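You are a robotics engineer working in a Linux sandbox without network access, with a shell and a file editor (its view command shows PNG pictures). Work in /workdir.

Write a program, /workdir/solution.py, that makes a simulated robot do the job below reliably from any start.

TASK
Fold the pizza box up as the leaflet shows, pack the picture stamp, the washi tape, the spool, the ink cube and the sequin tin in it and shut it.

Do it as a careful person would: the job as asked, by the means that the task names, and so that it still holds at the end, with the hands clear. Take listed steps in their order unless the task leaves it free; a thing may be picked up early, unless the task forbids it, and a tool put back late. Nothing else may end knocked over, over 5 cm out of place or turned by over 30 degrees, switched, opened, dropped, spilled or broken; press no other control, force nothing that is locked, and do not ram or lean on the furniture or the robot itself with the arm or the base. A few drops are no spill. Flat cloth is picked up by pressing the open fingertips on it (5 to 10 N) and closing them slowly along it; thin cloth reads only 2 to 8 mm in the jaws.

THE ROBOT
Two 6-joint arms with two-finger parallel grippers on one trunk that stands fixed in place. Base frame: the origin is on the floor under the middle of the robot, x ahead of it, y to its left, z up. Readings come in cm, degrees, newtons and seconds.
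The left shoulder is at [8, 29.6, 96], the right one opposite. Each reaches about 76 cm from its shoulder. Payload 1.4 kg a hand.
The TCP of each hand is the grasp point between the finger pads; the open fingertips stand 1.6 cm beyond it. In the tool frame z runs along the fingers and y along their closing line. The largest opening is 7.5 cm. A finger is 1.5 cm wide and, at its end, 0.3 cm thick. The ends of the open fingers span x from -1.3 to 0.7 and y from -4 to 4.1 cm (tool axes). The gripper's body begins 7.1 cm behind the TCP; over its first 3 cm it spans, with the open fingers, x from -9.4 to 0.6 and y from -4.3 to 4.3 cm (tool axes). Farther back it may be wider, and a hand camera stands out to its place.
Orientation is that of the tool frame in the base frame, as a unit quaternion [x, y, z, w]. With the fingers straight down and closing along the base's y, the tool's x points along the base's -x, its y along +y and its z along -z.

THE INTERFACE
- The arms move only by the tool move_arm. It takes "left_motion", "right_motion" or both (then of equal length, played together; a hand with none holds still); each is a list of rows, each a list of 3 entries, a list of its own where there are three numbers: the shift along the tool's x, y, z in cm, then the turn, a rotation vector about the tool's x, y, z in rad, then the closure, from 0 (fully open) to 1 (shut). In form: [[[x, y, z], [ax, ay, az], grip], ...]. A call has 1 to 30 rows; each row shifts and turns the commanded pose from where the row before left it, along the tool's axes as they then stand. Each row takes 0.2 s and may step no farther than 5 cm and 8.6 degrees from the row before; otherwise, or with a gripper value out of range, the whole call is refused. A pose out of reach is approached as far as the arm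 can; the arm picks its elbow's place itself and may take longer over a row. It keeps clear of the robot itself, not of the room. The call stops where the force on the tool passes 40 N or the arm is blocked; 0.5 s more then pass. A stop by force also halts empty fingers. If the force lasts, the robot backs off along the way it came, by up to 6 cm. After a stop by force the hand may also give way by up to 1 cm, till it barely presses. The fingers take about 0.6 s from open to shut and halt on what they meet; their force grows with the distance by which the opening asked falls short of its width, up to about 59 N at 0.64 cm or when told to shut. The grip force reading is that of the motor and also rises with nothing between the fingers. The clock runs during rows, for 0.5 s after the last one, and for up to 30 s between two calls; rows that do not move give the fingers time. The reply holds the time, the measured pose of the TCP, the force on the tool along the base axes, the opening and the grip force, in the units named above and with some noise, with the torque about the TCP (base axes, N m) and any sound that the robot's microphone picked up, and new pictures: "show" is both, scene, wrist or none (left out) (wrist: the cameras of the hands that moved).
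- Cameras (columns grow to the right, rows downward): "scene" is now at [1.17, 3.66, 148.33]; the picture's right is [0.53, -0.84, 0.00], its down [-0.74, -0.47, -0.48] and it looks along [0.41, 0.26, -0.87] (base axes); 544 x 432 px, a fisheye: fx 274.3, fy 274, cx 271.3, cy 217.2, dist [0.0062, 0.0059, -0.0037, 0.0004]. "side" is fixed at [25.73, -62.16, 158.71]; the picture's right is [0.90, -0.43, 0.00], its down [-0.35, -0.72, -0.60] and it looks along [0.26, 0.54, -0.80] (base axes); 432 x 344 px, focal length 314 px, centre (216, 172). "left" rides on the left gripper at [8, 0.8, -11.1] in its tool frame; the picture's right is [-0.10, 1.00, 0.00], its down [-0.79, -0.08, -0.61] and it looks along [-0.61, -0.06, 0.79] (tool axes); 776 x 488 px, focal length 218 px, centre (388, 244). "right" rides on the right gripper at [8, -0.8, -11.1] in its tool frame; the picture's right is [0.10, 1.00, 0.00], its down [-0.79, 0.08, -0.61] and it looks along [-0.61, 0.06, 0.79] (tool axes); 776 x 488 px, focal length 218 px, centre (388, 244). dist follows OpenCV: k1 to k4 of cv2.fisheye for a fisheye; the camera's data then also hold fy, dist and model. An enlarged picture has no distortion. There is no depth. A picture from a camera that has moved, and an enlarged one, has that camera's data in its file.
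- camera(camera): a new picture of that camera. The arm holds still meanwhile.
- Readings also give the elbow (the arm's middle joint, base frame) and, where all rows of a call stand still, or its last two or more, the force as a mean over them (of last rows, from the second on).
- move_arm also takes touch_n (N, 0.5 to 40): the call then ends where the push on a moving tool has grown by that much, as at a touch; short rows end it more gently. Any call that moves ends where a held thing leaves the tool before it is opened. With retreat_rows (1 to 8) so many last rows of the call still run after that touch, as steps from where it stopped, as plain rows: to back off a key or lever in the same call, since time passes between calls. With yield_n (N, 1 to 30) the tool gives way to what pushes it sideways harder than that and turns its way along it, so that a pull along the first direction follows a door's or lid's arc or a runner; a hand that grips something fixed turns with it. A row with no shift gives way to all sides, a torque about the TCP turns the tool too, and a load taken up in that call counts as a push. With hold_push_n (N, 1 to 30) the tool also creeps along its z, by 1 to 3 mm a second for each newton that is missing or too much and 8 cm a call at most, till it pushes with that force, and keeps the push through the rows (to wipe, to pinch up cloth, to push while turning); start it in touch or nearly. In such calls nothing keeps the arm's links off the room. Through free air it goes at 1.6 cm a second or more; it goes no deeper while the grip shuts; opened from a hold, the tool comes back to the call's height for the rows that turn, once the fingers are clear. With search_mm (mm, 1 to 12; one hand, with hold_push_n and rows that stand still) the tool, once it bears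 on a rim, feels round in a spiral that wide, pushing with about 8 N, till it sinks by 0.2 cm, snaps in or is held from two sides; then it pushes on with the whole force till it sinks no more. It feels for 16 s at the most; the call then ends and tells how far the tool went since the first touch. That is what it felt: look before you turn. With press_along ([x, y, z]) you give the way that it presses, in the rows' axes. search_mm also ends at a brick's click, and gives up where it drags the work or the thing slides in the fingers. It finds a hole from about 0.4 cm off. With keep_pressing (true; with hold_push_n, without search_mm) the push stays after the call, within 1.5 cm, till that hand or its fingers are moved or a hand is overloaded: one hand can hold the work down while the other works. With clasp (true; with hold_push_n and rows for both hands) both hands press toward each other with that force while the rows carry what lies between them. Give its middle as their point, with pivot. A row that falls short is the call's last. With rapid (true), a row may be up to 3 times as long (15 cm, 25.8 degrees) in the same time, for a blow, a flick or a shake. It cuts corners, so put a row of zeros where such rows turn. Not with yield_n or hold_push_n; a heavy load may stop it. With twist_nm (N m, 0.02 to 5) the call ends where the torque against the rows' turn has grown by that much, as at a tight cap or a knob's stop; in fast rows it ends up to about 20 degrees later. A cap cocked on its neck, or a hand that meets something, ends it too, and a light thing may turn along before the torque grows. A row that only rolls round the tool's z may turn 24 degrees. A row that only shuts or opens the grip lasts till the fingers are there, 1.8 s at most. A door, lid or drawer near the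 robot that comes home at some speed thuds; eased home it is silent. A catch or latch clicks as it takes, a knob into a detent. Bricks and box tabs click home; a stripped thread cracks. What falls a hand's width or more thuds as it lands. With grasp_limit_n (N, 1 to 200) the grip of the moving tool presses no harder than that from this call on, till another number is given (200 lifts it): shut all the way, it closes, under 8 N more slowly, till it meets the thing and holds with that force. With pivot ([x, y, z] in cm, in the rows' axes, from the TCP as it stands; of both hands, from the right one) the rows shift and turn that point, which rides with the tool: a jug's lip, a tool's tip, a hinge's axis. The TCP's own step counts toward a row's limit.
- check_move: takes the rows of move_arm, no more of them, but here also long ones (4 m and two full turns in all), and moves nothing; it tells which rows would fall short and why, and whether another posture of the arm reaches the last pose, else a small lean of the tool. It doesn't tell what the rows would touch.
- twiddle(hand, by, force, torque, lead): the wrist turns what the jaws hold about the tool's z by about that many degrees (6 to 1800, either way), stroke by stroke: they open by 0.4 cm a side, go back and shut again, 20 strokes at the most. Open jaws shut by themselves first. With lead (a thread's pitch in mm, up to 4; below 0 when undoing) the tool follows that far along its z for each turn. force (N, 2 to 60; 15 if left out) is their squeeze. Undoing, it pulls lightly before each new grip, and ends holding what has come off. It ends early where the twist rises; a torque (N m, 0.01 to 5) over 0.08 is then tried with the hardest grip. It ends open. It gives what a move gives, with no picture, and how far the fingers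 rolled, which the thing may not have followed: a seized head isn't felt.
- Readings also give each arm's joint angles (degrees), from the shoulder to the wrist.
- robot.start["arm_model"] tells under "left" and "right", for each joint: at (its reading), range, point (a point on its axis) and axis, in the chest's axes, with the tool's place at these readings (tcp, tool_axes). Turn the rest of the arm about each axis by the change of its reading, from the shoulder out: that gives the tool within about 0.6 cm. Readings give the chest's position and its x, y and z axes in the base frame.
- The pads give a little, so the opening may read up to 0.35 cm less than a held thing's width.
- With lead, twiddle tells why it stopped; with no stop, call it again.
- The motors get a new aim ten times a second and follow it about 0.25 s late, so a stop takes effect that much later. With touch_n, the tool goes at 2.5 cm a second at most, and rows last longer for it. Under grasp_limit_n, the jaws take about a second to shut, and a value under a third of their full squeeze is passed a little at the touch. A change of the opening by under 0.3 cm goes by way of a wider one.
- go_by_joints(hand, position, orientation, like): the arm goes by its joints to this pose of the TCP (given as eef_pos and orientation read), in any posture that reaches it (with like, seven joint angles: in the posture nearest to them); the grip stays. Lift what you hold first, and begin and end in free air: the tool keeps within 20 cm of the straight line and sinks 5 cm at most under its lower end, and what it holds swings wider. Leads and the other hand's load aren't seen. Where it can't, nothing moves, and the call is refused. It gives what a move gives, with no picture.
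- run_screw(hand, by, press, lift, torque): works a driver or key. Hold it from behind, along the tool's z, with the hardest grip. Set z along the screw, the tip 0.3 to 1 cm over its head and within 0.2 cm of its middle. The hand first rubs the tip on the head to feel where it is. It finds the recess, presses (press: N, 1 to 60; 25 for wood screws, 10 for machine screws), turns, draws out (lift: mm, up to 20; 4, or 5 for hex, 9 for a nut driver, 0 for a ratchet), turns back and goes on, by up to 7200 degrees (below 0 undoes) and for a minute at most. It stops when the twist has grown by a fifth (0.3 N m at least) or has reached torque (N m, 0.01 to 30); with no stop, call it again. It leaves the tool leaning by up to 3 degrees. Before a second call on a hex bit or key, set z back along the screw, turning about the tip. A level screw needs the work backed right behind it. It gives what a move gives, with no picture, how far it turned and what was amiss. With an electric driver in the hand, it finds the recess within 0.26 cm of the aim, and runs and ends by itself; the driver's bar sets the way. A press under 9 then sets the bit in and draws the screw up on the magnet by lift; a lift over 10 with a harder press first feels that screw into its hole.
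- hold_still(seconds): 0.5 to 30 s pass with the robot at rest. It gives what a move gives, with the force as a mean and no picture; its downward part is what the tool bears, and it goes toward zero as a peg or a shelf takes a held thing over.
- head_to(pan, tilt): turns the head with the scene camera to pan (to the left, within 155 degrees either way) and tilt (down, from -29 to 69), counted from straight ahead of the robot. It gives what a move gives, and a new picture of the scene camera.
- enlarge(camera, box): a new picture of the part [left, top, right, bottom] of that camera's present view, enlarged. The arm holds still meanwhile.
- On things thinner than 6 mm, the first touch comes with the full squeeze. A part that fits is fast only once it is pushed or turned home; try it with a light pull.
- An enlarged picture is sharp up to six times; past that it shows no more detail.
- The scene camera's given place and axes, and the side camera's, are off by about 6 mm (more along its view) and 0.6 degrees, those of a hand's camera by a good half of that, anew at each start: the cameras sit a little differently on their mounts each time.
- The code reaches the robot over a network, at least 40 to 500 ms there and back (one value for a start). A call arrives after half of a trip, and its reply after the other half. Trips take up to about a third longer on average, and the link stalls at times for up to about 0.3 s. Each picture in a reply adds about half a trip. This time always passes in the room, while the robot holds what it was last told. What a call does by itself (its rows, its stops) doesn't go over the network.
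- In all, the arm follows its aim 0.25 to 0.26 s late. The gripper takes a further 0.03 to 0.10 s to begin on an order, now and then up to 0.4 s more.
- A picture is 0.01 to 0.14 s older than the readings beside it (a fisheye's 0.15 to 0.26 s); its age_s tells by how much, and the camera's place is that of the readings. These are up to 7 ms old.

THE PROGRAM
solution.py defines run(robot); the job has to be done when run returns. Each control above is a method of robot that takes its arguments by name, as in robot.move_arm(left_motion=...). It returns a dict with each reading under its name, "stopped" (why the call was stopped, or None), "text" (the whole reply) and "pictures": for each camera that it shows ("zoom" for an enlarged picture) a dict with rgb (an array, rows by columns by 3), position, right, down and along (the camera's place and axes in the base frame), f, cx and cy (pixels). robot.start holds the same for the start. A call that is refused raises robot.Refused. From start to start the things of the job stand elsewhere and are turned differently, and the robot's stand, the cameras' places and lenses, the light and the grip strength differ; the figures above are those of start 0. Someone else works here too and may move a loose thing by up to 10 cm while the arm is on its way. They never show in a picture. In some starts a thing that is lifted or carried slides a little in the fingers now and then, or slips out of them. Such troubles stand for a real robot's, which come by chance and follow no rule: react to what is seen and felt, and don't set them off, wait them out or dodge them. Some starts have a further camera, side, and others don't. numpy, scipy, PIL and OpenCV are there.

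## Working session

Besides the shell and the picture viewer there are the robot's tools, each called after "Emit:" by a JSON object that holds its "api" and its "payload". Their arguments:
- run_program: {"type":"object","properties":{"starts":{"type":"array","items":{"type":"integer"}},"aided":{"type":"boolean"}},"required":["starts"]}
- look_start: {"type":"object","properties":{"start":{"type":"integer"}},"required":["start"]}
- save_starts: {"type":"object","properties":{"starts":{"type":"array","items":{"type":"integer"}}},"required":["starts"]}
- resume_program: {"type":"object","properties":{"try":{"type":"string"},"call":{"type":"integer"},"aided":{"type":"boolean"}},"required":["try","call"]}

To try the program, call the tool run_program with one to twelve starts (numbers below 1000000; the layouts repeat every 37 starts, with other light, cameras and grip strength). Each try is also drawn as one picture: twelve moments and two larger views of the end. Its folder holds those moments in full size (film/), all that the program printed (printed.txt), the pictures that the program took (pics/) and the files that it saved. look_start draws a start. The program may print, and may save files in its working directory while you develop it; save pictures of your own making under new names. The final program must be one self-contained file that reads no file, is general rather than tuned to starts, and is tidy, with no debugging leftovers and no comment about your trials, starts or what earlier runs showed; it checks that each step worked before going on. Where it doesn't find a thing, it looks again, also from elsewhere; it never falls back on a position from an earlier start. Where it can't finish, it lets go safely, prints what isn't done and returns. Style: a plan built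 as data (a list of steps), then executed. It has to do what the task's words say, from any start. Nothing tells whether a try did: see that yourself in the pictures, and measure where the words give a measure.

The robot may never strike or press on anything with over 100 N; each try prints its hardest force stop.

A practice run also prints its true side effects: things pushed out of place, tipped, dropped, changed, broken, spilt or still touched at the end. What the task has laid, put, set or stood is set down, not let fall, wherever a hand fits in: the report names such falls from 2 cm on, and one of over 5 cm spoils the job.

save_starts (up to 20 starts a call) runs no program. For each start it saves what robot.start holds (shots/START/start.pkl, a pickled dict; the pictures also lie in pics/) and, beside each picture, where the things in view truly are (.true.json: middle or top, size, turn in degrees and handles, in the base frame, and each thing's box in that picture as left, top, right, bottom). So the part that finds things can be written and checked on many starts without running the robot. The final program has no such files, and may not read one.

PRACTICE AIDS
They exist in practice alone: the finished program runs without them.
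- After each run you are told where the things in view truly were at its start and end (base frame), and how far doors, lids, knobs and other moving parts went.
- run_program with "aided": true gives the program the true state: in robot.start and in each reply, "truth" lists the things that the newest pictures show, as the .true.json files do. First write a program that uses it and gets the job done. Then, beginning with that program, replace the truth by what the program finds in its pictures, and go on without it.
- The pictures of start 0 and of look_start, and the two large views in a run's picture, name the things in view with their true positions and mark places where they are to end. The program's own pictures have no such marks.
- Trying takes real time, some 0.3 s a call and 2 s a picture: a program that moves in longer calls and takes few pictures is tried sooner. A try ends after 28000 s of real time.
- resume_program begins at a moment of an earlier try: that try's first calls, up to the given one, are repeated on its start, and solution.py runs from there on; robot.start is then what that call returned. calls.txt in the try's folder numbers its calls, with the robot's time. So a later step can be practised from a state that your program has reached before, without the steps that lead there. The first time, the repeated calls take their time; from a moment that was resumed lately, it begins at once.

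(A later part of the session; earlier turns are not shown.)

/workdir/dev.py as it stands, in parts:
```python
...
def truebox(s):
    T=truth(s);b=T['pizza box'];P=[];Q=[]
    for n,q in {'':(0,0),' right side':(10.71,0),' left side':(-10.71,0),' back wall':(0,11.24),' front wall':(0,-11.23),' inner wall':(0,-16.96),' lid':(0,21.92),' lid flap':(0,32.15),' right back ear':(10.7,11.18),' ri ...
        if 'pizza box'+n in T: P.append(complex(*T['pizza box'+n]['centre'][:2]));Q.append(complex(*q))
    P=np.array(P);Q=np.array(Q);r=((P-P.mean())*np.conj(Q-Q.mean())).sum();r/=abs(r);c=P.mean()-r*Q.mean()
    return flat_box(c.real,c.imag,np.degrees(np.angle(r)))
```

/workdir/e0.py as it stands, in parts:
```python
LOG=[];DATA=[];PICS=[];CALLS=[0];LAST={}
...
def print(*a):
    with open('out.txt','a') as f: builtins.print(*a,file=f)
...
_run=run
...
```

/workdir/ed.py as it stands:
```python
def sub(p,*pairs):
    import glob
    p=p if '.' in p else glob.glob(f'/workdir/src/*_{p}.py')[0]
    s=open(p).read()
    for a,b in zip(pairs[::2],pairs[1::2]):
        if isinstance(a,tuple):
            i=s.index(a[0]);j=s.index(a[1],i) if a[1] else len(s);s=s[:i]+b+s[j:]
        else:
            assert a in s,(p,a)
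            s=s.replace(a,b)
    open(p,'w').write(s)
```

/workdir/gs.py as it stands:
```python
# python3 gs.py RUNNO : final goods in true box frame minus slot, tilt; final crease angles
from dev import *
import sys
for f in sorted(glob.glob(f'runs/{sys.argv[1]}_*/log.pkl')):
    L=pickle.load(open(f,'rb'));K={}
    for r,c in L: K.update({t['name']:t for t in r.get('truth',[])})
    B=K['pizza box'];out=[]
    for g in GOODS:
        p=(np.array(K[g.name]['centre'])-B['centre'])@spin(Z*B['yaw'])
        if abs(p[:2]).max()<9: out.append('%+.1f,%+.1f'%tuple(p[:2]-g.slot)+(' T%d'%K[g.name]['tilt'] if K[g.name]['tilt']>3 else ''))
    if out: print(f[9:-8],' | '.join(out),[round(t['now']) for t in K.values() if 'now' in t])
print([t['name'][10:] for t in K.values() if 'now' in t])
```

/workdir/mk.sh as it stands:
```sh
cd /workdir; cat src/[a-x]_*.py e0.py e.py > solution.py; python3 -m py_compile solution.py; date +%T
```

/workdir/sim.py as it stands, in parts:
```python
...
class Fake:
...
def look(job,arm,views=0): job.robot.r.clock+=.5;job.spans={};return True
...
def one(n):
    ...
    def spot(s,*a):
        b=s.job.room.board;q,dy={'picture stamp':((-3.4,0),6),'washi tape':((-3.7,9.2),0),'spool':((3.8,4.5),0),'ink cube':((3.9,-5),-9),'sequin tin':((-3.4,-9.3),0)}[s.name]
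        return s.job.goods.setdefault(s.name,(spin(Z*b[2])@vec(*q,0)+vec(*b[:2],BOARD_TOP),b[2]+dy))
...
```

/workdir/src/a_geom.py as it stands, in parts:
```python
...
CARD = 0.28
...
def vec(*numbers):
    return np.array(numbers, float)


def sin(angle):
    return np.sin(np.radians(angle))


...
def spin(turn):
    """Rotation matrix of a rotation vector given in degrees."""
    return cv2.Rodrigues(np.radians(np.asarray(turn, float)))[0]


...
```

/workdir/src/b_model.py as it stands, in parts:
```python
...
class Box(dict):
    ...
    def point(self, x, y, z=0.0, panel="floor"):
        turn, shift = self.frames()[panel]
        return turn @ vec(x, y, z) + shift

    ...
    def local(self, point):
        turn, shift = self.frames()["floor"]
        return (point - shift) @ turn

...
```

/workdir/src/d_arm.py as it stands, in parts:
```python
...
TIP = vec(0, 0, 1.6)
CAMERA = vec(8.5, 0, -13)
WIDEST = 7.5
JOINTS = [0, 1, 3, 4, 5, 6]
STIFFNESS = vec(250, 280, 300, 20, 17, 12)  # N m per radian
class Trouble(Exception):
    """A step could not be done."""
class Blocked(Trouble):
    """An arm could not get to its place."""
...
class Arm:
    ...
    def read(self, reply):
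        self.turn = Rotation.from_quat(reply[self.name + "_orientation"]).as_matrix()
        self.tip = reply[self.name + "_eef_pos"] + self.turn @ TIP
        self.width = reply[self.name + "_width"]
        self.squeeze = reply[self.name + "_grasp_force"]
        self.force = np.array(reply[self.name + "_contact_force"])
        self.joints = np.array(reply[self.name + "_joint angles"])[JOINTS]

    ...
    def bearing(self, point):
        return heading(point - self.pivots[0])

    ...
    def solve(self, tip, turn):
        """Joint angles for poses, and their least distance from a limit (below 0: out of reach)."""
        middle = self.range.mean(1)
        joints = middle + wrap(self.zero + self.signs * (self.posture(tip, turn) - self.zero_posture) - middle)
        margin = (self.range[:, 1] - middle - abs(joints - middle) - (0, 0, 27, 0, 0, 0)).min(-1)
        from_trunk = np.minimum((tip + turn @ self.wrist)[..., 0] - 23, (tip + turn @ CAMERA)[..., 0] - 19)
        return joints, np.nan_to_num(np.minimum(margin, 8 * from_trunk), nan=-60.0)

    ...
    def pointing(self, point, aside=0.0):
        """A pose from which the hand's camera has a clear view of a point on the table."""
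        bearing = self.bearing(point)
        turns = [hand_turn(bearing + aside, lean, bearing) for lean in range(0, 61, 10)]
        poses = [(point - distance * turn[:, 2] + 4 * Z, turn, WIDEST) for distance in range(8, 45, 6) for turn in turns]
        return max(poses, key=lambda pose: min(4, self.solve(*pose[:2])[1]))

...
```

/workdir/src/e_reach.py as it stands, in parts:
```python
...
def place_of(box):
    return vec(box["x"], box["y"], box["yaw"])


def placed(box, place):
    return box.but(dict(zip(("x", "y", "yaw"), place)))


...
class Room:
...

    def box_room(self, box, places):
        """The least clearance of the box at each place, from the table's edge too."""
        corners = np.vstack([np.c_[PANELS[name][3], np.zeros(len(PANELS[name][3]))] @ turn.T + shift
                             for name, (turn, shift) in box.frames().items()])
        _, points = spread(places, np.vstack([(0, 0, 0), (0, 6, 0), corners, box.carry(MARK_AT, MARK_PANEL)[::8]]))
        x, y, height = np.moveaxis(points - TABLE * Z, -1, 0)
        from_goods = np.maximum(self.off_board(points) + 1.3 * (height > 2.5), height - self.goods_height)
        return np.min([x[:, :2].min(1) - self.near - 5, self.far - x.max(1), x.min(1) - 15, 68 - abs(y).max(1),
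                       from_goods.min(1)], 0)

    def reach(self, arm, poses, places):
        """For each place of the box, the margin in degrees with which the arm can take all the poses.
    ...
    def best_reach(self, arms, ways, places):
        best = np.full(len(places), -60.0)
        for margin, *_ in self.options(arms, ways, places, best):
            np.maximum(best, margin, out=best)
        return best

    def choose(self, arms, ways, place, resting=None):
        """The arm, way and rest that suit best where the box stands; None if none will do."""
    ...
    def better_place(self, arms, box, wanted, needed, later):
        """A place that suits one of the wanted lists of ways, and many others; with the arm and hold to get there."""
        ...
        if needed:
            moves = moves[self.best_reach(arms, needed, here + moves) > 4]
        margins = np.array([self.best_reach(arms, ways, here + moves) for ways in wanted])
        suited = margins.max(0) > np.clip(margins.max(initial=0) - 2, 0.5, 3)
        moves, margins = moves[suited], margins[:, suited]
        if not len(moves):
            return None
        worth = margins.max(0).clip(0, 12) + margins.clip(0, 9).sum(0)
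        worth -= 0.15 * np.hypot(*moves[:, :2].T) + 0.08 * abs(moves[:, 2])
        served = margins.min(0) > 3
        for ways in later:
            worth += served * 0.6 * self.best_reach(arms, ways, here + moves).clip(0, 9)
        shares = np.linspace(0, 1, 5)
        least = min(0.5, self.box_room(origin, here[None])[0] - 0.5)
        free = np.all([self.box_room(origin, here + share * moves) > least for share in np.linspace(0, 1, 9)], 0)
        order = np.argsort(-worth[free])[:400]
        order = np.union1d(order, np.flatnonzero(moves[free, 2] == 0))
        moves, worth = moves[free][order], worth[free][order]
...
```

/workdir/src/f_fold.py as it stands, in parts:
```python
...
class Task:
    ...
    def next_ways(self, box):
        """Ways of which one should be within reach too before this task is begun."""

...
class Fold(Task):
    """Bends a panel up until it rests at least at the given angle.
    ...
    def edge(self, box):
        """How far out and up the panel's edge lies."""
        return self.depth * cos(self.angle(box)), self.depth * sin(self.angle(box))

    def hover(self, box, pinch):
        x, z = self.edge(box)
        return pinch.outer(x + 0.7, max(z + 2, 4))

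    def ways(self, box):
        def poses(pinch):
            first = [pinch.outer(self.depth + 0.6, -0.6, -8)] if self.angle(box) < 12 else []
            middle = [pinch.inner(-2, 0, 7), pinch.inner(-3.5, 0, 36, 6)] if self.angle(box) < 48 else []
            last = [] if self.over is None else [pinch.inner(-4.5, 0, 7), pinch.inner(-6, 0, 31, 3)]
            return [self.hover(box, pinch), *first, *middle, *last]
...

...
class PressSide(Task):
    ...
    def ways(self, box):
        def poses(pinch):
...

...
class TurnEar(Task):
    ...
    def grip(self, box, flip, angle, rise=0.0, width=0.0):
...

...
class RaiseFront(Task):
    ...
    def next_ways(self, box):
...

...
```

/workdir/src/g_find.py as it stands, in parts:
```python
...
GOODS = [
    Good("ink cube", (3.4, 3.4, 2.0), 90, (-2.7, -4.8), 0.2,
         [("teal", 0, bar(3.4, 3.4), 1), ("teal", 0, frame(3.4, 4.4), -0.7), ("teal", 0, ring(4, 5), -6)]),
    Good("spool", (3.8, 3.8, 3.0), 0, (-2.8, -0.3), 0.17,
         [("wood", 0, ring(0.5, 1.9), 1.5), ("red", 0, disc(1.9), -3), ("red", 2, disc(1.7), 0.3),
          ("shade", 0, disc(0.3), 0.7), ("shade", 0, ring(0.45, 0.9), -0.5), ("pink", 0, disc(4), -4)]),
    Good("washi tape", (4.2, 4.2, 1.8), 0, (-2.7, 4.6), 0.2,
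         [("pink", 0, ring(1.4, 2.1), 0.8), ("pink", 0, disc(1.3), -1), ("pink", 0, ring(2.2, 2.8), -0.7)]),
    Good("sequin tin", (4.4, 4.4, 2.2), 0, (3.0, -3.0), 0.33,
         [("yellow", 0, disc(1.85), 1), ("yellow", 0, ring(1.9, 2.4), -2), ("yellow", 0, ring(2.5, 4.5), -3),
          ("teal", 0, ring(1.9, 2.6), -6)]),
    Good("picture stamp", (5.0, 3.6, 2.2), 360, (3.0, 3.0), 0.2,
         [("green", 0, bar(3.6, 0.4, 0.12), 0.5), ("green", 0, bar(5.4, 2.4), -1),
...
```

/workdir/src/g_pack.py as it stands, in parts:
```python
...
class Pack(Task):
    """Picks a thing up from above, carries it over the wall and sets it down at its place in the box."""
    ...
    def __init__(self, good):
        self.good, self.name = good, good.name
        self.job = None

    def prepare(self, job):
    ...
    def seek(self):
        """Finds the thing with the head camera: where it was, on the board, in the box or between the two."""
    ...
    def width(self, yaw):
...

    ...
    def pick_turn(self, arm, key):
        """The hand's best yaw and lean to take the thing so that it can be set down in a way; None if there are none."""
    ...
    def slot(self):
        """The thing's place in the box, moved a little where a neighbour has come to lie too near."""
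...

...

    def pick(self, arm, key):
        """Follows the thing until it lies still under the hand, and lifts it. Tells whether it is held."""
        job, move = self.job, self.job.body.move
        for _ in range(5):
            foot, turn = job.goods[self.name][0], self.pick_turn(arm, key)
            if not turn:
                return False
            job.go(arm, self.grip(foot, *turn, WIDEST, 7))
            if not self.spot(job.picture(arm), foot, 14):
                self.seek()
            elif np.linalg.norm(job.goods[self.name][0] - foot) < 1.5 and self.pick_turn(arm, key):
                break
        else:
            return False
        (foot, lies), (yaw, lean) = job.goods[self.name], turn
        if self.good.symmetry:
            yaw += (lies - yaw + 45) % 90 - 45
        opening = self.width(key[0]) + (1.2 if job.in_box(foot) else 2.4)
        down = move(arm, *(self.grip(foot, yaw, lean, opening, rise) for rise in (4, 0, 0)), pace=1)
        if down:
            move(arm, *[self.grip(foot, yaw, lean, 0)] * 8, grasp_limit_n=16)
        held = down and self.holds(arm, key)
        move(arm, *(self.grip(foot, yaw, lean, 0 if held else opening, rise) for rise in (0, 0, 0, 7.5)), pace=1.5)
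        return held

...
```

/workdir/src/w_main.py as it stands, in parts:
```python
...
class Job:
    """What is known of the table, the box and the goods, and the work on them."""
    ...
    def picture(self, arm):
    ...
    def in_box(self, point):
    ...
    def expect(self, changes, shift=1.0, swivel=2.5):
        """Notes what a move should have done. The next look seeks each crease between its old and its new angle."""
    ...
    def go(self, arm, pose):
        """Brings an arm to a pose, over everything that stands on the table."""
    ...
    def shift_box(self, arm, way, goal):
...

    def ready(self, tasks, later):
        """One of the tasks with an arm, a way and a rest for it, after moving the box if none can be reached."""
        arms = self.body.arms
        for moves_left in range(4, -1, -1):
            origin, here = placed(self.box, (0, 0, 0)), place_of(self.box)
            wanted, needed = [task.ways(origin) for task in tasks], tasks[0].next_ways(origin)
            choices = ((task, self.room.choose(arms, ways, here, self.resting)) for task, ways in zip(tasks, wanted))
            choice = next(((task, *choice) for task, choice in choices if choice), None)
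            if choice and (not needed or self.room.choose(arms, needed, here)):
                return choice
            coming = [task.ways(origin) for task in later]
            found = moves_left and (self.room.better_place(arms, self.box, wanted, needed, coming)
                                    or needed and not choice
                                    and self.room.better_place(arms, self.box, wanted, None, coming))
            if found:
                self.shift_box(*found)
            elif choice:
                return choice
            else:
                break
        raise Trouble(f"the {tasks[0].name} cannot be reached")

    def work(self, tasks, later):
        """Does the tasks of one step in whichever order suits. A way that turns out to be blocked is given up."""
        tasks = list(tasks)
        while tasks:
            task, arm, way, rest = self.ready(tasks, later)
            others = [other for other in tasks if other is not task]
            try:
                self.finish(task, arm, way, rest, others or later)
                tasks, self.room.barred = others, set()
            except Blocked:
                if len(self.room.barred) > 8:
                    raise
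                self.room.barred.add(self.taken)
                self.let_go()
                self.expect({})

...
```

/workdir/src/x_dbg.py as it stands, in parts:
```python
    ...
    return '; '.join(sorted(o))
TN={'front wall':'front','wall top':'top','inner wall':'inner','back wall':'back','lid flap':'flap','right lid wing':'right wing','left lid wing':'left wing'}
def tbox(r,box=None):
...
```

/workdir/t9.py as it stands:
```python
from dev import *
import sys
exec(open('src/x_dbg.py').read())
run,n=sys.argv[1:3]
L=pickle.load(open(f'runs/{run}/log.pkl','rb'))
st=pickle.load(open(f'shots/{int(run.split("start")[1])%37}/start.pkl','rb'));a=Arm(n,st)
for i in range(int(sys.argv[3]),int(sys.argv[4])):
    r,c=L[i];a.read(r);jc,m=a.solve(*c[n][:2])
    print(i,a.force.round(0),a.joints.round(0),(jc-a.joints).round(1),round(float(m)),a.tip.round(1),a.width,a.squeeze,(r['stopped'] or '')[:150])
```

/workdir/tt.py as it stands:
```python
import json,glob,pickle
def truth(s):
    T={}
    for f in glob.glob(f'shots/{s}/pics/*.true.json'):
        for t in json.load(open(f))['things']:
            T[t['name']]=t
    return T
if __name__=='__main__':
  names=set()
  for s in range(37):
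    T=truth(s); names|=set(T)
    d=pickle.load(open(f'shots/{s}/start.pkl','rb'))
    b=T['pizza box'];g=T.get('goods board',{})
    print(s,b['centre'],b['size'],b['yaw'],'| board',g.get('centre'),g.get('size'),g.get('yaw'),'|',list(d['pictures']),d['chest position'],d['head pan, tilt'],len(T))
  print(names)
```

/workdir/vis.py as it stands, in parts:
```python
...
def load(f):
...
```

```bash
cd /workdir && cat > t23.py <<'E'
from dev import *
import sys
for f in sorted(glob.glob(f'runs/{sys.argv[1]}_*/log.pkl')):
    if open(f.replace('log.pkl','out.txt')).read().count('done:')<10: continue
    L=pickle.load(open(f,'rb'));K={};H=[];pre=None
    for r,c in L:
        K.update({t['name'][10:]:t['now'] for t in r.get('truth',[]) if 'now' in t})
        if K.get('back wall',0)>20 and not pre: pre=dict(K)
        H.append((r['clock'],K.get('back wall',0),K.get('lid',0),K.get('lid flap',0)))
    print(f[5:-8],'pre',[round(pre[k]) for k in('lid flap','left lid wing','right lid wing','left side','right side','front wall')],'end',[round(K[k],1) for k in('back wall','lid','lid flap','left lid wing','right lid wing','left side','right side','front wall')],[round(h[1]+h[2]) for h in H[-16::2]])
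E
python3 t23.py '09*'
```

```text
091_start1 pre [62, 90, 88, 89, 90, 90] end [87.6, 93.9, 84.4, 90.2, 88.1, 89.5, 89.7, 89.5] [168, 173, 181, 181, 181, 181, 182, 182]
091_start11 pre [68, 90, 92, 90, 90, 89] end [87.7, 94.4, 85.3, 89.6, 91.3, 90.2, 90.0, 89.4] [179, 182, 182, 182, 182, 182, 182, 182]
091_start3 pre [64, 88, 89, 90, 91, 89] end [87.7, 94.6, 84.1, 88.1, 89.4, 90.3, 91.1, 89.5] [168, 173, 181, 181, 182, 182, 182, 182]
091_start4 pre [65, 91, 93, 90, 92, 90] end [87.7, 94.6, 83.7, 90.6, 92.3, 89.7, 91.4, 89.5] [182, 182, 182, 182, 182, 182, 182, 182]
091_start7 pre [63, 90, 97, 89, 89, 90] end [87.6, 93.0, 85.3, 89.9, 95.8, 89.1, 89.4, 89.5] [175, 179, 179, 181, 181, 181, 181, 181]
093_start0 pre [65, 93, 89, 90, 89, 89] end [87.6, 94.1, 84.8, 93.1, 89.3, 89.6, 89.6, 89.5] [168, 173, 180, 180, 182, 182, 182, 182]
093_start12 pre [64, 93, 89, 90, 90, 89] end [87.7, 94.6, 84.8, 92.8, 89.2, 89.6, 90.3, 89.5] [172, 174, 181, 182, 182, 182, 182, 182]
093_start2 pre [63, 97, 90, 89, 89, 89] end [87.5, 92.2, 86.2, 96.5, 90.1, 89.2, 89.2, 89.5] [168, 173, 180, 180, 180, 180, 180, 180]
093_start35 pre [63, 90, 95, 89, 89, 90] end [87.2, 88.0, 90.2, 90.0, 94.7, 89.0, 89.2, 89.5] [170, 175, 175, 173, 175, 175, 175, 175]
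093_start5 pre [57, 89, 0, 91, 89, 90] end [86.6, 85.4, 91.6, 88.6, -4.3, 90.8, 88.9, 89.4] [168, 172, 175, 175, 170, 174, 175, 172]
096_start13 pre [58, 90, 96, 90, 89, 89] end [87.7, 94.6, 84.7, 89.4, 95.2, 89.7, 89.6, 89.5] [170, 181, 181, 182, 182, 182, 182, 182]
096_start19 pre [74, 95, 90, 89, 89, 90] end [87.0, 88.1, 90.3, 94.4, 90.0, 89.2, 89.1, 89.4] [174, 175, 175, 175, 173, 175, 175, 175]
096_start20 pre [62, 90, 94, 89, 90, 90] end [87.5, 92.3, 86.4, 90.1, 92.7, 89.3, 89.6, 89.5] [172, 169, 179, 179, 180, 180, 180, 180]
096_start6 pre [64, 90, 89, 90, 89, 90] end [87.6, 93.6, 84.7, 89.4, 88.8, 89.7, 89.5, 89.5] [170, 176, 180, 180, 181, 181, 181, 181]
--
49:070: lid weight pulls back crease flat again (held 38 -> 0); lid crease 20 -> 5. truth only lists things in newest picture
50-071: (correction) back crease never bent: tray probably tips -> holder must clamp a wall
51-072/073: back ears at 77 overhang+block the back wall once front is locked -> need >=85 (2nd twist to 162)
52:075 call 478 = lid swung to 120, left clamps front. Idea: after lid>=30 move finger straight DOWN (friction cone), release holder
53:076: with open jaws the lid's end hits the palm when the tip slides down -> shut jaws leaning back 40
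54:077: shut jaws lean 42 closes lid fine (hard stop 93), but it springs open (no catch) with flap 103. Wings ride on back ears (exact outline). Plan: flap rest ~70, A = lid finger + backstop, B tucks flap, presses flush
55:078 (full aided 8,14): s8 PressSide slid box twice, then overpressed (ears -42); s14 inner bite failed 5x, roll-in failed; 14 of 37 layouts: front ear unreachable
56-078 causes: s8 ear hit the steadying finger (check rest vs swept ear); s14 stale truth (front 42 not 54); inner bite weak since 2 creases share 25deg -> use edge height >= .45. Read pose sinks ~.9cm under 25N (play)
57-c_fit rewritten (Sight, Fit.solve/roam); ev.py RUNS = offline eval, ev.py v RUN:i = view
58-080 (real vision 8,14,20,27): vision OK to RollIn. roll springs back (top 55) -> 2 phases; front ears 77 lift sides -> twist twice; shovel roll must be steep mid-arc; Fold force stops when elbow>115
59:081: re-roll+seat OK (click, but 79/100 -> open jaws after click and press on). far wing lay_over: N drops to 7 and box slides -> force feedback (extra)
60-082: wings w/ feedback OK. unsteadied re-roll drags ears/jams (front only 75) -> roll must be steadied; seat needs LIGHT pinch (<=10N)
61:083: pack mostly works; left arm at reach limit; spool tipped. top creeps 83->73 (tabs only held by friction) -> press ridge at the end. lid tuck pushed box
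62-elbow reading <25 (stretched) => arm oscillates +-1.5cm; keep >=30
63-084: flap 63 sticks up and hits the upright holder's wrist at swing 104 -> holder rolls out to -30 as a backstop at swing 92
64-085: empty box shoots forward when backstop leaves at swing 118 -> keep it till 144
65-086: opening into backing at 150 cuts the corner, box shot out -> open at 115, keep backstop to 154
```

```bash
cd /workdir && python3 gs.py 096 | cut -c1-75; python3 gs.py 093| cut -c1-75; tail -8 runs/096_start19/out.txt | cut -c1-150; python3 t9.py 096_start19 right 745 768 | cut -c1-100; ls runs/096_start19/ runs/096_start19/film
```

```text
start13 -0.1,-0.3 | -0.2,-0.3 | -0.3,-0.3 | -0.0,-0.1 | -0.1,-0.5 [90, 90, 
start16 -0.1,+0.2 [90, 89, 90, 82, 97, 90, 0, 90, 89, 96, 0, 56, 90, 89]
start19 +0.0,-1.3 | +0.0,-0.0 | +0.2,+0.5 | +0.1,-1.2 | +0.2,-1.0 [89, 94, 
start20 -0.4,-0.5 | -0.0,+0.0 | -0.2,+0.6 | +0.0,-0.5 | -0.0,-0.2 [90, 90, 
start35 -0.3,+0.0 | -0.3,+0.0 | -0.1,+0.1 | -1.4,+0.5 [90, 81, 98, 90, 90, 
start6 -0.0,-0.3 | -0.1,-0.1 | -0.1,+0.1 | +0.1,-0.9 | +0.1,-0.3 [90, 90, 9
['right front ear', 'right side', 'front wall', 'wall top', 'inner wall', '
start0 -0.6,+0.1 | -0.7,+0.2 | -0.3,+1.0 | +0.3,-0.7 | +0.2,+0.1 [90, 90, 9
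start12 -0.1,+0.2 | -0.2,+0.2 | -0.2,+0.4 | -0.1,-0.6 | +0.3,-0.6 [90, 90, 
start2 -0.2,-0.2 | -0.1,+0.0 | -0.2,+0.5 | +0.1,-0.5 | -0.0,-0.1 [90, 89, 9
start34 +0.1,-1.0 | -0.4,-0.6 | -0.2,+0.5 | -0.0,-0.6 | -0.2,-1.0 [84, 95, 
start35 +0.2,-1.2 | -0.0,+0.2 | -0.0,+0.1 | +0.1,+0.6 | +0.0,-0.4 [90, 84, 
start5 -0.1,-1.2 | +0.1,-0.4 | +0.1,-0.3 | +0.1,-0.6 | +0.4,-0.4 [89, 93, 9
['right front ear', 'right side', 'front wall', 'wall top', 'inner wall', '
 L110 c848/699 t1799 r m0.8 back 91 lid 58 Rfear 85
 L111 c851/701 t1827 r m0.9 back 95 Lwing 96
 L112 c855/704 t1837 r m0.8 back 87 lid 73 flap 95
 L113 c865/713 t1857 r m0.9 lid 86 Lside 91
 L114 c870/717 t1886 r m0.9 y -20
done: shut the lid
 L115 c873/719 t1917 r m0.9 flap 92
done: press the tabs home
runs/096_start19/:
calls.txt
data.pkl
film
film.png
log.pkl
out.txt
pics
pics.pkl
printed.txt
solution.py

runs/096_start19/film:
00_0s.png
01_37s.png
02_92s.png
03_159s.png
04_260s.png
05_405s.png
06_642s.png
07_798s.png
08_1004s.png
09_1236s.png
10_1613s.png
11_1941s.pngTraceback (most recent call last):
  File "/workdir/t9.py", line 8, in <module>
    r,c=L[i];a.read(r);jc,m=a.solve(*c[n][:2])
        ~^^^
IndexError: list index out of range
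```

```bash
cd /workdir && cat > t24.py <<'E'
from dev import *
import sys
for run in sys.argv[1:]:
    L=pickle.load(open(f'runs/{run}/log.pkl','rb'));last={};print(run,[l.split()[1] for l in open(f'runs/{run}/out.txt') if ' back ' in l and l[1]=='L'][:3])
    for i,(r,c) in enumerate(L):
        K={t['name']:t for t in r.get('truth',[])};B=K.get('pizza box');o=[]
        for g in GOODS:
            if B and g.name in K:
                p=((np.array(K[g.name]['centre'])-B['centre'])@spin(Z*B['yaw']));d=p[:2]-g.slot
                if abs(d).max()<4 and p[2]<2 and np.linalg.norm(d-last.get(g.name,99))>.35: o.append(g.name[:5]+' %+.1f,%+.1f'%tuple(d));last[g.name]=d
        if o: print('  ',i,'tilt',B['tilt'],*o)
E
python3 t24.py 096_start19 093_start35 093_start5 093_start34
```

```text
096_start19 ['c830/685', 'c848/699', 'c851/701']
   604 tilt 0 washi +0.3,+0.4
   620 tilt 0 ink c +0.1,-1.3
   630 tilt 0 spool +0.1,-1.1
   642 tilt 0 spool +0.0,+0.3
   661 tilt 0 pictu +0.2,-0.9
   671 tilt 0 sequi +0.1,-0.7
   697 tilt 0 sequi +0.1,-1.1
   700 tilt 0 spool +0.0,-0.1
093_start35 ['c931/762', 'c950/777', 'c960/784']
   691 tilt 0 ink c -0.1,-1.0
   700 tilt 0 spool -0.1,-0.3
   710 tilt 0 spool +0.0,+0.1
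   721 tilt 0 washi -0.0,+0.2
   731 tilt 0 sequi +0.0,+0.6
   740 tilt 0 pictu -0.2,+1.6
   749 tilt 0 pictu +0.1,-0.4
   777 tilt 0 ink c +0.1,-1.3
093_start5 ['c631/532', 'c737/624', 'c846/702']
   645 tilt 0 spool +0.1,-0.3
   654 tilt 0 washi +0.1,-0.3
   663 tilt 0 sequi +0.1,-0.3
   672 tilt 0 pictu +0.3,-0.3
   686 tilt 0 ink c -0.1,-1.2
   713 tilt 0 sequi +0.1,-0.7
093_start34 ['c735/602']
   545 tilt 0 ink c +0.1,-1.0
   555 tilt 0 spool -0.4,-0.7
   569 tilt 0 washi -0.2,+0.5
   579 tilt 0 sequi -0.1,-0.7
   588 tilt 0 pictu -0.2,-0.9
```

```bash
cd /workdir
cat > p.py <<'E'
from ed import sub
sub('arm','CAMERA = vec(8.5, 0, -13)\n','CAMERA = vec(8.5, 0, -13)\nHEEL = vec(-9.4, 0, -12)\n',
'''        from_trunk = np.minimum((tip + turn @ self.wrist)[..., 0] - 23, (tip + turn @ CAMERA)[..., 0] - 19)
''','''        from_trunk = np.min([(tip + turn @ part)[..., 0] - x for part, x in ((self.wrist, 23), (CAMERA, 19), (HEEL, 21.5))], 0)
''')
sub('find','(-2.7, -4.8)','(-2.7, -4.5)','(-2.8, -0.3)','(-2.8, 0.0)','(-2.7, 4.6)','(-2.7, 4.9)','(3.0, -3.0)','(3.0, -2.8)','(3.0, 3.0)','(3.0, 3.4)')
sub('pack',('    def pick(self',None),'''    def sight(self, arm, hover):
        """Sights the thing from aside and then from the hovering pose, and tells where the two rays meet.

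        That makes up for the sag of the arm. None if the thing does not show or has moved.
        """
        job, foot, rays = self.job, self.job.goods[self.name][0], []
        swings = [spin(Z * np.copysign(angle, arm.bearing(foot))) for angle in (12, 9, 0)]
        poses = [(arm.pivots[0] + swing @ (hover[0] - arm.pivots[0]), swing @ hover[1], WIDEST) for swing in swings]
        job.go(arm, poses[0])
        for pose in poses[1:]:
            job.body.move(arm, pose, pose, pace=1.5)
            pic = job.picture(arm)
            found = self.spot(pic, foot, 14)
            if found:
                to_eye = pic["position"] - found[0] - self.good.size[2] * Z
                rays.append((found[0], to_eye / to_eye[2]))
        if not found:
            return self.seek()
        gap, parallax = np.subtract(rays[0], rays[-1])
        rise = -gap @ parallax / (parallax @ parallax + 0.02)
        still = np.linalg.norm(found[0] - foot) < 2.5 and abs(rise) < 2 and np.linalg.norm(gap + rise * parallax) < 0.8
        return found[0] + rise * rays[-1][1] if still else None

    def pick(self, arm, key):
        """Follows the thing until it lies still under the hand, and lifts it. Tells where and how it was taken."""
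        job, move = self.job, self.job.body.move
        for _ in range(5):
            turn = self.pick_turn(arm, key)
            foot = self.sight(arm, self.grip(job.goods[self.name][0], *turn, WIDEST, 7)) if turn else None
            if foot is not None:
                break
        else:
            return None
        yaw, lean = turn
        if self.good.symmetry:
            yaw += (job.goods[self.name][1] - yaw + 45) % 90 - 45
        taken = foot + self.shy * Z, yaw, lean
        opening = self.width(key[0]) + (1.2 if job.in_box(foot) else 2.4)
        down = self.lower(arm, taken, opening)
        if down:
            move(arm, *[self.grip(*taken, 0)] * 8, grasp_limit_n=16)
        held = down and self.holds(arm, key)
        move(arm, *(self.grip(*taken, 0 if held else opening, rise) for rise in ((0, 0, 0, 7.5) if down else [7.5])), pace=1.5)
        return taken if held and self.holds(arm, key) else None

    def holds(self, arm, key):
        return abs(arm.width - self.width(key[0]) + 0.1) < 0.5

    def lower(self, arm, where, width):
        """Brings the fingertips down to a foot. Tells whether they got there, or have come to rest on something."""
        down = self.job.body.move(arm, *(self.grip(*where, width, rise) for rise in (4, 1, 0.4, 0, 0, 0)), pace=1)
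        if down and arm.tip[2] < arm.command[0][2] + 0.6:
            return True
        self.shy = min(0.6, self.shy + 0.2)
        return False

    def set_down(self, arm, where, anyhow=False):
        self.job.go(arm, self.grip(*where, 0, 7))
        opening = arm.width + 1
        if not (self.lower(arm, where, 0) or anyhow):
            raise Blocked(f"the {self.name} cannot be set down at its place")
        self.job.body.move(arm, *[self.grip(*where, opening)] * 5, self.grip(*where, opening, 8), pace=1.2)

    def attempt(self, job, arm, key):
        def at_slot():
            return job.box.point(*self.slot(), CARD + self.shy), job.box["yaw"] + key[0], key[1]

        taken = self.pick(arm, key)
        if not taken:
            return
        try:
            job.go(arm, self.grip(*at_slot(), 0, 8))
            job.expect({}, 0.5, 1)
            job.look(arm)
            if self.holds(arm, key):
                self.set_down(arm, at_slot())
                job.goods[self.name] = (job.box.point(*self.slot(), CARD), job.box["yaw"] + 90)
        except Trouble:
            self.set_down(arm, taken, anyhow=True)
            raise

    def fits(self, place):
        """Whether the thing leaves room for the wings, the flap, the back wall and the things that are still to come."""
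        half = vec(*self.good.size[1::-1]) / 2
        slots = [vec(*good.slot) for good in GOODS if good is not self.good and good.name not in self.job.packed]
        return ((place - half > (-6.5, -6.7)).all() and (place + half < (6.5, 7.9)).all()
                and all(np.linalg.norm(place - slot) > min(5.7, np.linalg.norm(slot - self.good.slot)) - 0.7 for slot in slots))

    def check(self, job, arm, way):
        for aside in (0, 50, -50):
            job.go(arm, arm.pointing(job.goods[self.name][0], aside))
            if job.in_box(job.goods[self.name][0]):
                job.look(arm)
            if self.spot(job.picture(arm), job.goods[self.name][0], 10):
                break
        else:
            self.seek()
        place = job.box.local(job.goods[self.name][0])[:2]
        if self.fits(place) or np.linalg.norm(place - self.slot()) < 0.5:
            job.packed[self.name] = place
        if len(job.packed) == len(GOODS):
            job.room.goods_height = 1.3
''','        self.job = None\n','        self.job, self.shy = None, 0.0\n')
sub('reach','''        worth -= 0.15 * np.hypot(*moves[:, :2].T) + 0.08 * abs(moves[:, 2])
''','''        worth += 0.6 * self.footing(here + moves).clip(0, 11) - 0.15 * np.hypot(*moves[:, :2].T) - 0.08 * abs(moves[:, 2])
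''','''    def box_room(self, box, places):''','''    def footing(self, places):
        """How far the box's weight lies from the table's edge at each place, whether the lid is open or shut."""
        return places[:, 0] - 6 * sin(places[:, 2]).clip(0) - self.near

    def box_room(self, box, places):''',
'np.vstack([(0, 0, 0), (0, 6, 0), corners,','np.vstack([corners,',
'''        return np.min([x[:, :2].min(1) - self.near - 5, self.far - x.max(1), x.min(1) - 15, 68 - abs(y).max(1),
                       from_goods.min(1)], 0)''','''        return np.min([self.footing(places) - 5, self.far - x.max(1), x.min(1) - 15, 68 - abs(y).max(1), from_goods.min(1)], 0)''')
sub('main',('    def ready(self','    def work(self'),'''    def ready(self, tasks, later):
        """One of the tasks with an arm, a way and a rest for it.

        The box is moved first if none can be reached, or if it has crept too near the table's edge.
        Where no place suits, the arms may go a little nearer to their limits.
        """
        arms, room = self.body.arms, self.room
        for moves_left in range(5, -1, -1):
            origin, here = placed(self.box, (0, 0, 0)), place_of(self.box)
            wanted, needed = [task.ways(origin) for task in tasks], tasks[0].next_ways(origin)
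            choices = ((task, room.choose(arms, ways, here, self.resting)) for task, ways in zip(tasks, wanted))
            choice = next(((task, *choice) for task, choice in choices if choice), None)
            if choice and room.footing(here[None])[0] > 4.5 and (not needed or room.choose(arms, needed, here)):
                return choice
            coming = [task.ways(origin) for task in later]
            found = moves_left and (room.better_place(arms, self.box, wanted, needed, coming)
                                    or needed and not choice and room.better_place(arms, self.box, wanted, None, coming))
            if found:
                self.shift_box(*found)
            elif choice:
                return choice
            elif room.slack > 6:
                break
            room.slack += 4 * (not found or moves_left == 2)
        raise Trouble(f"the {tasks[0].name} cannot be reached")

''','tasks, self.room.barred = others, set()','tasks, self.room.barred, self.room.slack = others, set(), 0',
'''            task, arm, way, rest = self.ready(tasks, later)
            others = [other for other in tasks if other is not task]
            try:
''','''            try:
                task, arm, way, rest = self.ready(tasks, later)
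                others = [other for other in tasks if other is not task]
''','''                if len(self.room.barred) > 8:
                    raise
''','''                blocks += 1
                if blocks > 10:
                    raise
''','        tasks = list(tasks)\n','        tasks, blocks = list(tasks), 0\n')
E
python3 p.py
cat > e.py <<'E'
_fa=Fold.attempt
def fa(s,job,arm,key):
    n=len(LOG);_fa(s,job,arm,key);print('V',s.name,0,0,arm.name,n,len(LOG))
Fold.attempt=fa
_si=Pack.sight
def si(s,arm,h):
    f=_si(s,arm,h);print(' sight',s.name,None if f is None else f.round(1));return f
Pack.sight=si
def main(robot): _run(robot)
E
sh mk.sh; python3 sim.py smoke; python3 sim.py 8 14 17 35
```

```text
02:06:12
 spot 19 ink cube [29.8 32.5 74.8] [0.4 0.3]
 spot 21 spool [29.2 23.2 74.8] [0.6 0.5]
 spot 23 washi tape [36.1 17.8 74.8] [0.6 0.4]
 spot 25 sequin tin [37.8 36.2 74.8] [0.7 0.5]
 spot 27 picture stamp [36.9 26.9 74.8] [0.7 0.4]
 L0 c28/0 t0 r m0.9 x 44 y -10 yaw 153
14 cpu 36 clock 1345 bad 1 ||lc|||||||||
8 cpu 38 clock 1338 bad 0 ||lc|||lc||||||
35 cpu 13 clock 389 bad 0 rprc||  the right front ear cannot be reached;
17 cpu 43 clock 1460 bad 1 rp||rcrc|rc||rc||||rc||
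```

```bash
cd /workdir && cat t16.py; python3 sim.py 35 | tail -12; cat sim_all.txt | cut -c1-70 | sort -n | awk '{printf "%s %s; ",$1,$8}'
```

```text
from t7 import *
NEAR=[33,33,28,18,28,38,23,33,23,33,33,18,28,28,23,28,33,33,28,28,18,23,28,33,23,33,28,23,18,28,23,23,23,23,18,18,28]
for s in map(int,sys.argv[1:]):
    room=Room(NEAR[s]+.5,NEAR[s]+35.5,tboard(truth(s)))
    for t in make_plan()[0][1]:
        st=pickle.load(open(f'shots/{s}/start.pkl','rb'));arms=[Arm(a,st) for a in('left','right')];box=truebox(s)
        o=placed(box,(0,0,0));here=place_of(box)
        moves=np.array(list(product(range(-22,23,1),range(-36,37,2),[0])),float)
        P=here+moves[room.box_room(o,here+moves)>1.5];m=room.best_reach(arms,t.ways(o),P)
        print(s,t.name,here.round(),room.box_room(o,here[None]).round(1),room.best_reach(arms,t.ways(o),here[None]).round(1),len(P),P.min(0).round(),P.max(0).round(),m.max().round(1),P[m.argmax()].round(),(m>3).sum())
shift right ('press', 0, 0, 90, 0) [  33.  -31. -172.] [  36.  -31. -172.]
shift right ('left side', -3, -1, 0, 0) [  36.  -31. -172.] [  40.  -26. -192.]
done: stand the sides up
done: crease the sides
stopped, as the right front ear cannot be reached; not done: turn the ears in, raise the front wall, roll the inner wall into its slots, stand the wings up, stand the flap up, pack the goods, raise the back wall, shut the lid, press the tabs home
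35 cpu 16 clock 389 bad 0 
 ; 0 ||rcrc|rc||rc||rc||rc||; real ; sys ; user ; 1 rc|||||rc||rc||rc||; 2 rp||rc|||lc||lc||||; 3 ||rc|||lc||||||; 4 rp||rc||rc|||||||; 5 rc||rclc|||lcrc||rc||lc||; 6 rc||rcrc|||rc||||||; 7 lc||rcrc|||rc||rc||rc||; 8 rc||lc|||lc||||||; 9 rp||rcrc|rc|rc|rc||||||; 10 rc||rc|rc|rc||||||rc|; 11 ||rc||rc|||||||; 12 lc||lc|||lc||lc||||; 13 ||rc||rc|||||||; 14 ||lc|||||||||; 15 rc||rc||rc|||||||; 16 rp||rcrc|rc||rc||||rc||; 17 rp; 18 rc||rc||rc|||||rc||; 19 |||||||rcrc||rc||; 20 rc||rc|rc||rc||||||; 21 rc||rc||rc|||||||; 22 rc||rc||rc|||||||; 23 the; 24 ||rc||rc|||||||; 25 rc||rcrc|||rc||rc||rc||; 26 ||rc|rc||rc||rc||||; 27 |||||||rc||||; 28 rc||rc||rc|||||||; 29 rp||lc|||rc||||||; 30 rc||lc|lc||lc||||||; 31 ||rclc|||lc||||||; 32 rc|||||||||||; 33 ||rc||rc|rc||rc||||; 34 rc||rc||rc|||||rc||; 35 rc||rcrc||rc|||||rc||; 36 lc||rc||rc|||||||; 
```

```bash
cd /workdir && cat > sd.py <<'E'
# debug planner failure: python3 sd.py LAYOUT
import sys
from sim import *
_r=Job.ready
def ready(job,tasks,later):
    try: return _r(job,tasks,later)
    except Trouble:
        room,arms=job.room,job.body.arms;o=placed(job.box,(0,0,0));here=place_of(job.box)
        for room.slack in (0,8):
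            moves=np.array(list(product(range(-22,23,2),range(-36,37,3),range(-110,111,10))),float)
            P=here+moves[room.box_room(o,here+moves)>1.5];W=tasks[0].ways(o);m=room.best_reach(arms,W,P)
            print('here',here.round(),room.box_room(o,here[None]),'board',room.board,len(P),'ways',[(w.key,w.rests and len(w.rests)) for w in W][:6])
            print(' best',[(P[i].round().tolist(),m[i].round(1)) for i in np.argsort(-m)[:5]],(m>3).sum())
            m=room.best_reach(arms,[w._replace(rests=None) for w in W],P);print(' alone',[(P[i].round().tolist(),m[i].round(1)) for i in np.argsort(-m)[:3]],(m>3).sum())
            print(' holds',[(a.name,w.key) for w,a in product(holds(o),arms) if room.reach(a,w.poses,here[None])[0]>2][:8])
        raise
Job.ready=ready
one(int(sys.argv[1]))
E
python3 sd.py 35 | tail -12 | cut -c1-400
```

```text
done: stand the sides up
done: crease the sides
here [  40.  -26. -192.] [1.57] board (np.float64(43.43088378245247), np.float64(3.8133751442764994), np.float64(-84.73466746453222)) 28 ways [(0, 198), (1, 203)]
 best [([28.0, -29.0, -172.0], np.float64(-60.0)), ([30.0, -29.0, -182.0], np.float64(-60.0)), ([30.0, -29.0, -172.0], np.float64(-60.0)), ([30.0, -29.0, -162.0], np.float64(-60.0)), ([30.0, -26.0, -182.0], np.float64(-60.0))] 0
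 alone [([40.0, -26.0, -192.0], np.float64(27.2)), ([40.0, -29.0, -192.0], np.float64(25.7)), ([40.0, -26.0, -182.0], np.float64(25.3))] 15
 holds [('right', ('press', 0, 0, 90, 0)), ('right', ('press', 0, 0, 90, 25)), ('right', ('press', 0, 0, 120, 0)), ('right', ('press', 0, 0, 120, 25)), ('right', ('press', 0, 0, 150, 0)), ('right', ('press', 0, 0, 150, 25)), ('right', ('press', 0, 0, 180, 0)), ('right', ('press', 0, 0, 180, 25))]
here [  40.  -26. -192.] [1.57] board (np.float64(43.43088378245247), np.float64(3.8133751442764994), np.float64(-84.73466746453222)) 28 ways [(0, 198), (1, 203)]
 best [([28.0, -29.0, -172.0], np.float64(-60.0)), ([30.0, -29.0, -182.0], np.float64(-60.0)), ([30.0, -29.0, -172.0], np.float64(-60.0)), ([30.0, -29.0, -162.0], np.float64(-60.0)), ([30.0, -26.0, -182.0], np.float64(-60.0))] 0
 alone [([40.0, -26.0, -192.0], np.float64(35.2)), ([40.0, -29.0, -192.0], np.float64(33.7)), ([40.0, -26.0, -182.0], np.float64(33.3))] 19
 holds [('right', ('press', 0, 0, 90, 0)), ('right', ('press', 0, 0, 90, 25)), ('right', ('press', 0, 0, 120, 0)), ('right', ('press', 0, 0, 120, 25)), ('right', ('press', 0, 0, 150, 0)), ('right', ('press', 0, 0, 150, 25)), ('right', ('press', 0, 0, 180, 0)), ('right', ('press', 0, 0, 180, 25))]
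stopped, as the right front ear cannot be reached; not done: turn the ears in, raise the front wall, roll the inner wall into its slots, stand the wings up, stand the flap up, pack the goods, raise the back wall, shut the lid, press the tabs home
35 cpu 19 clock 389 bad 0 
```

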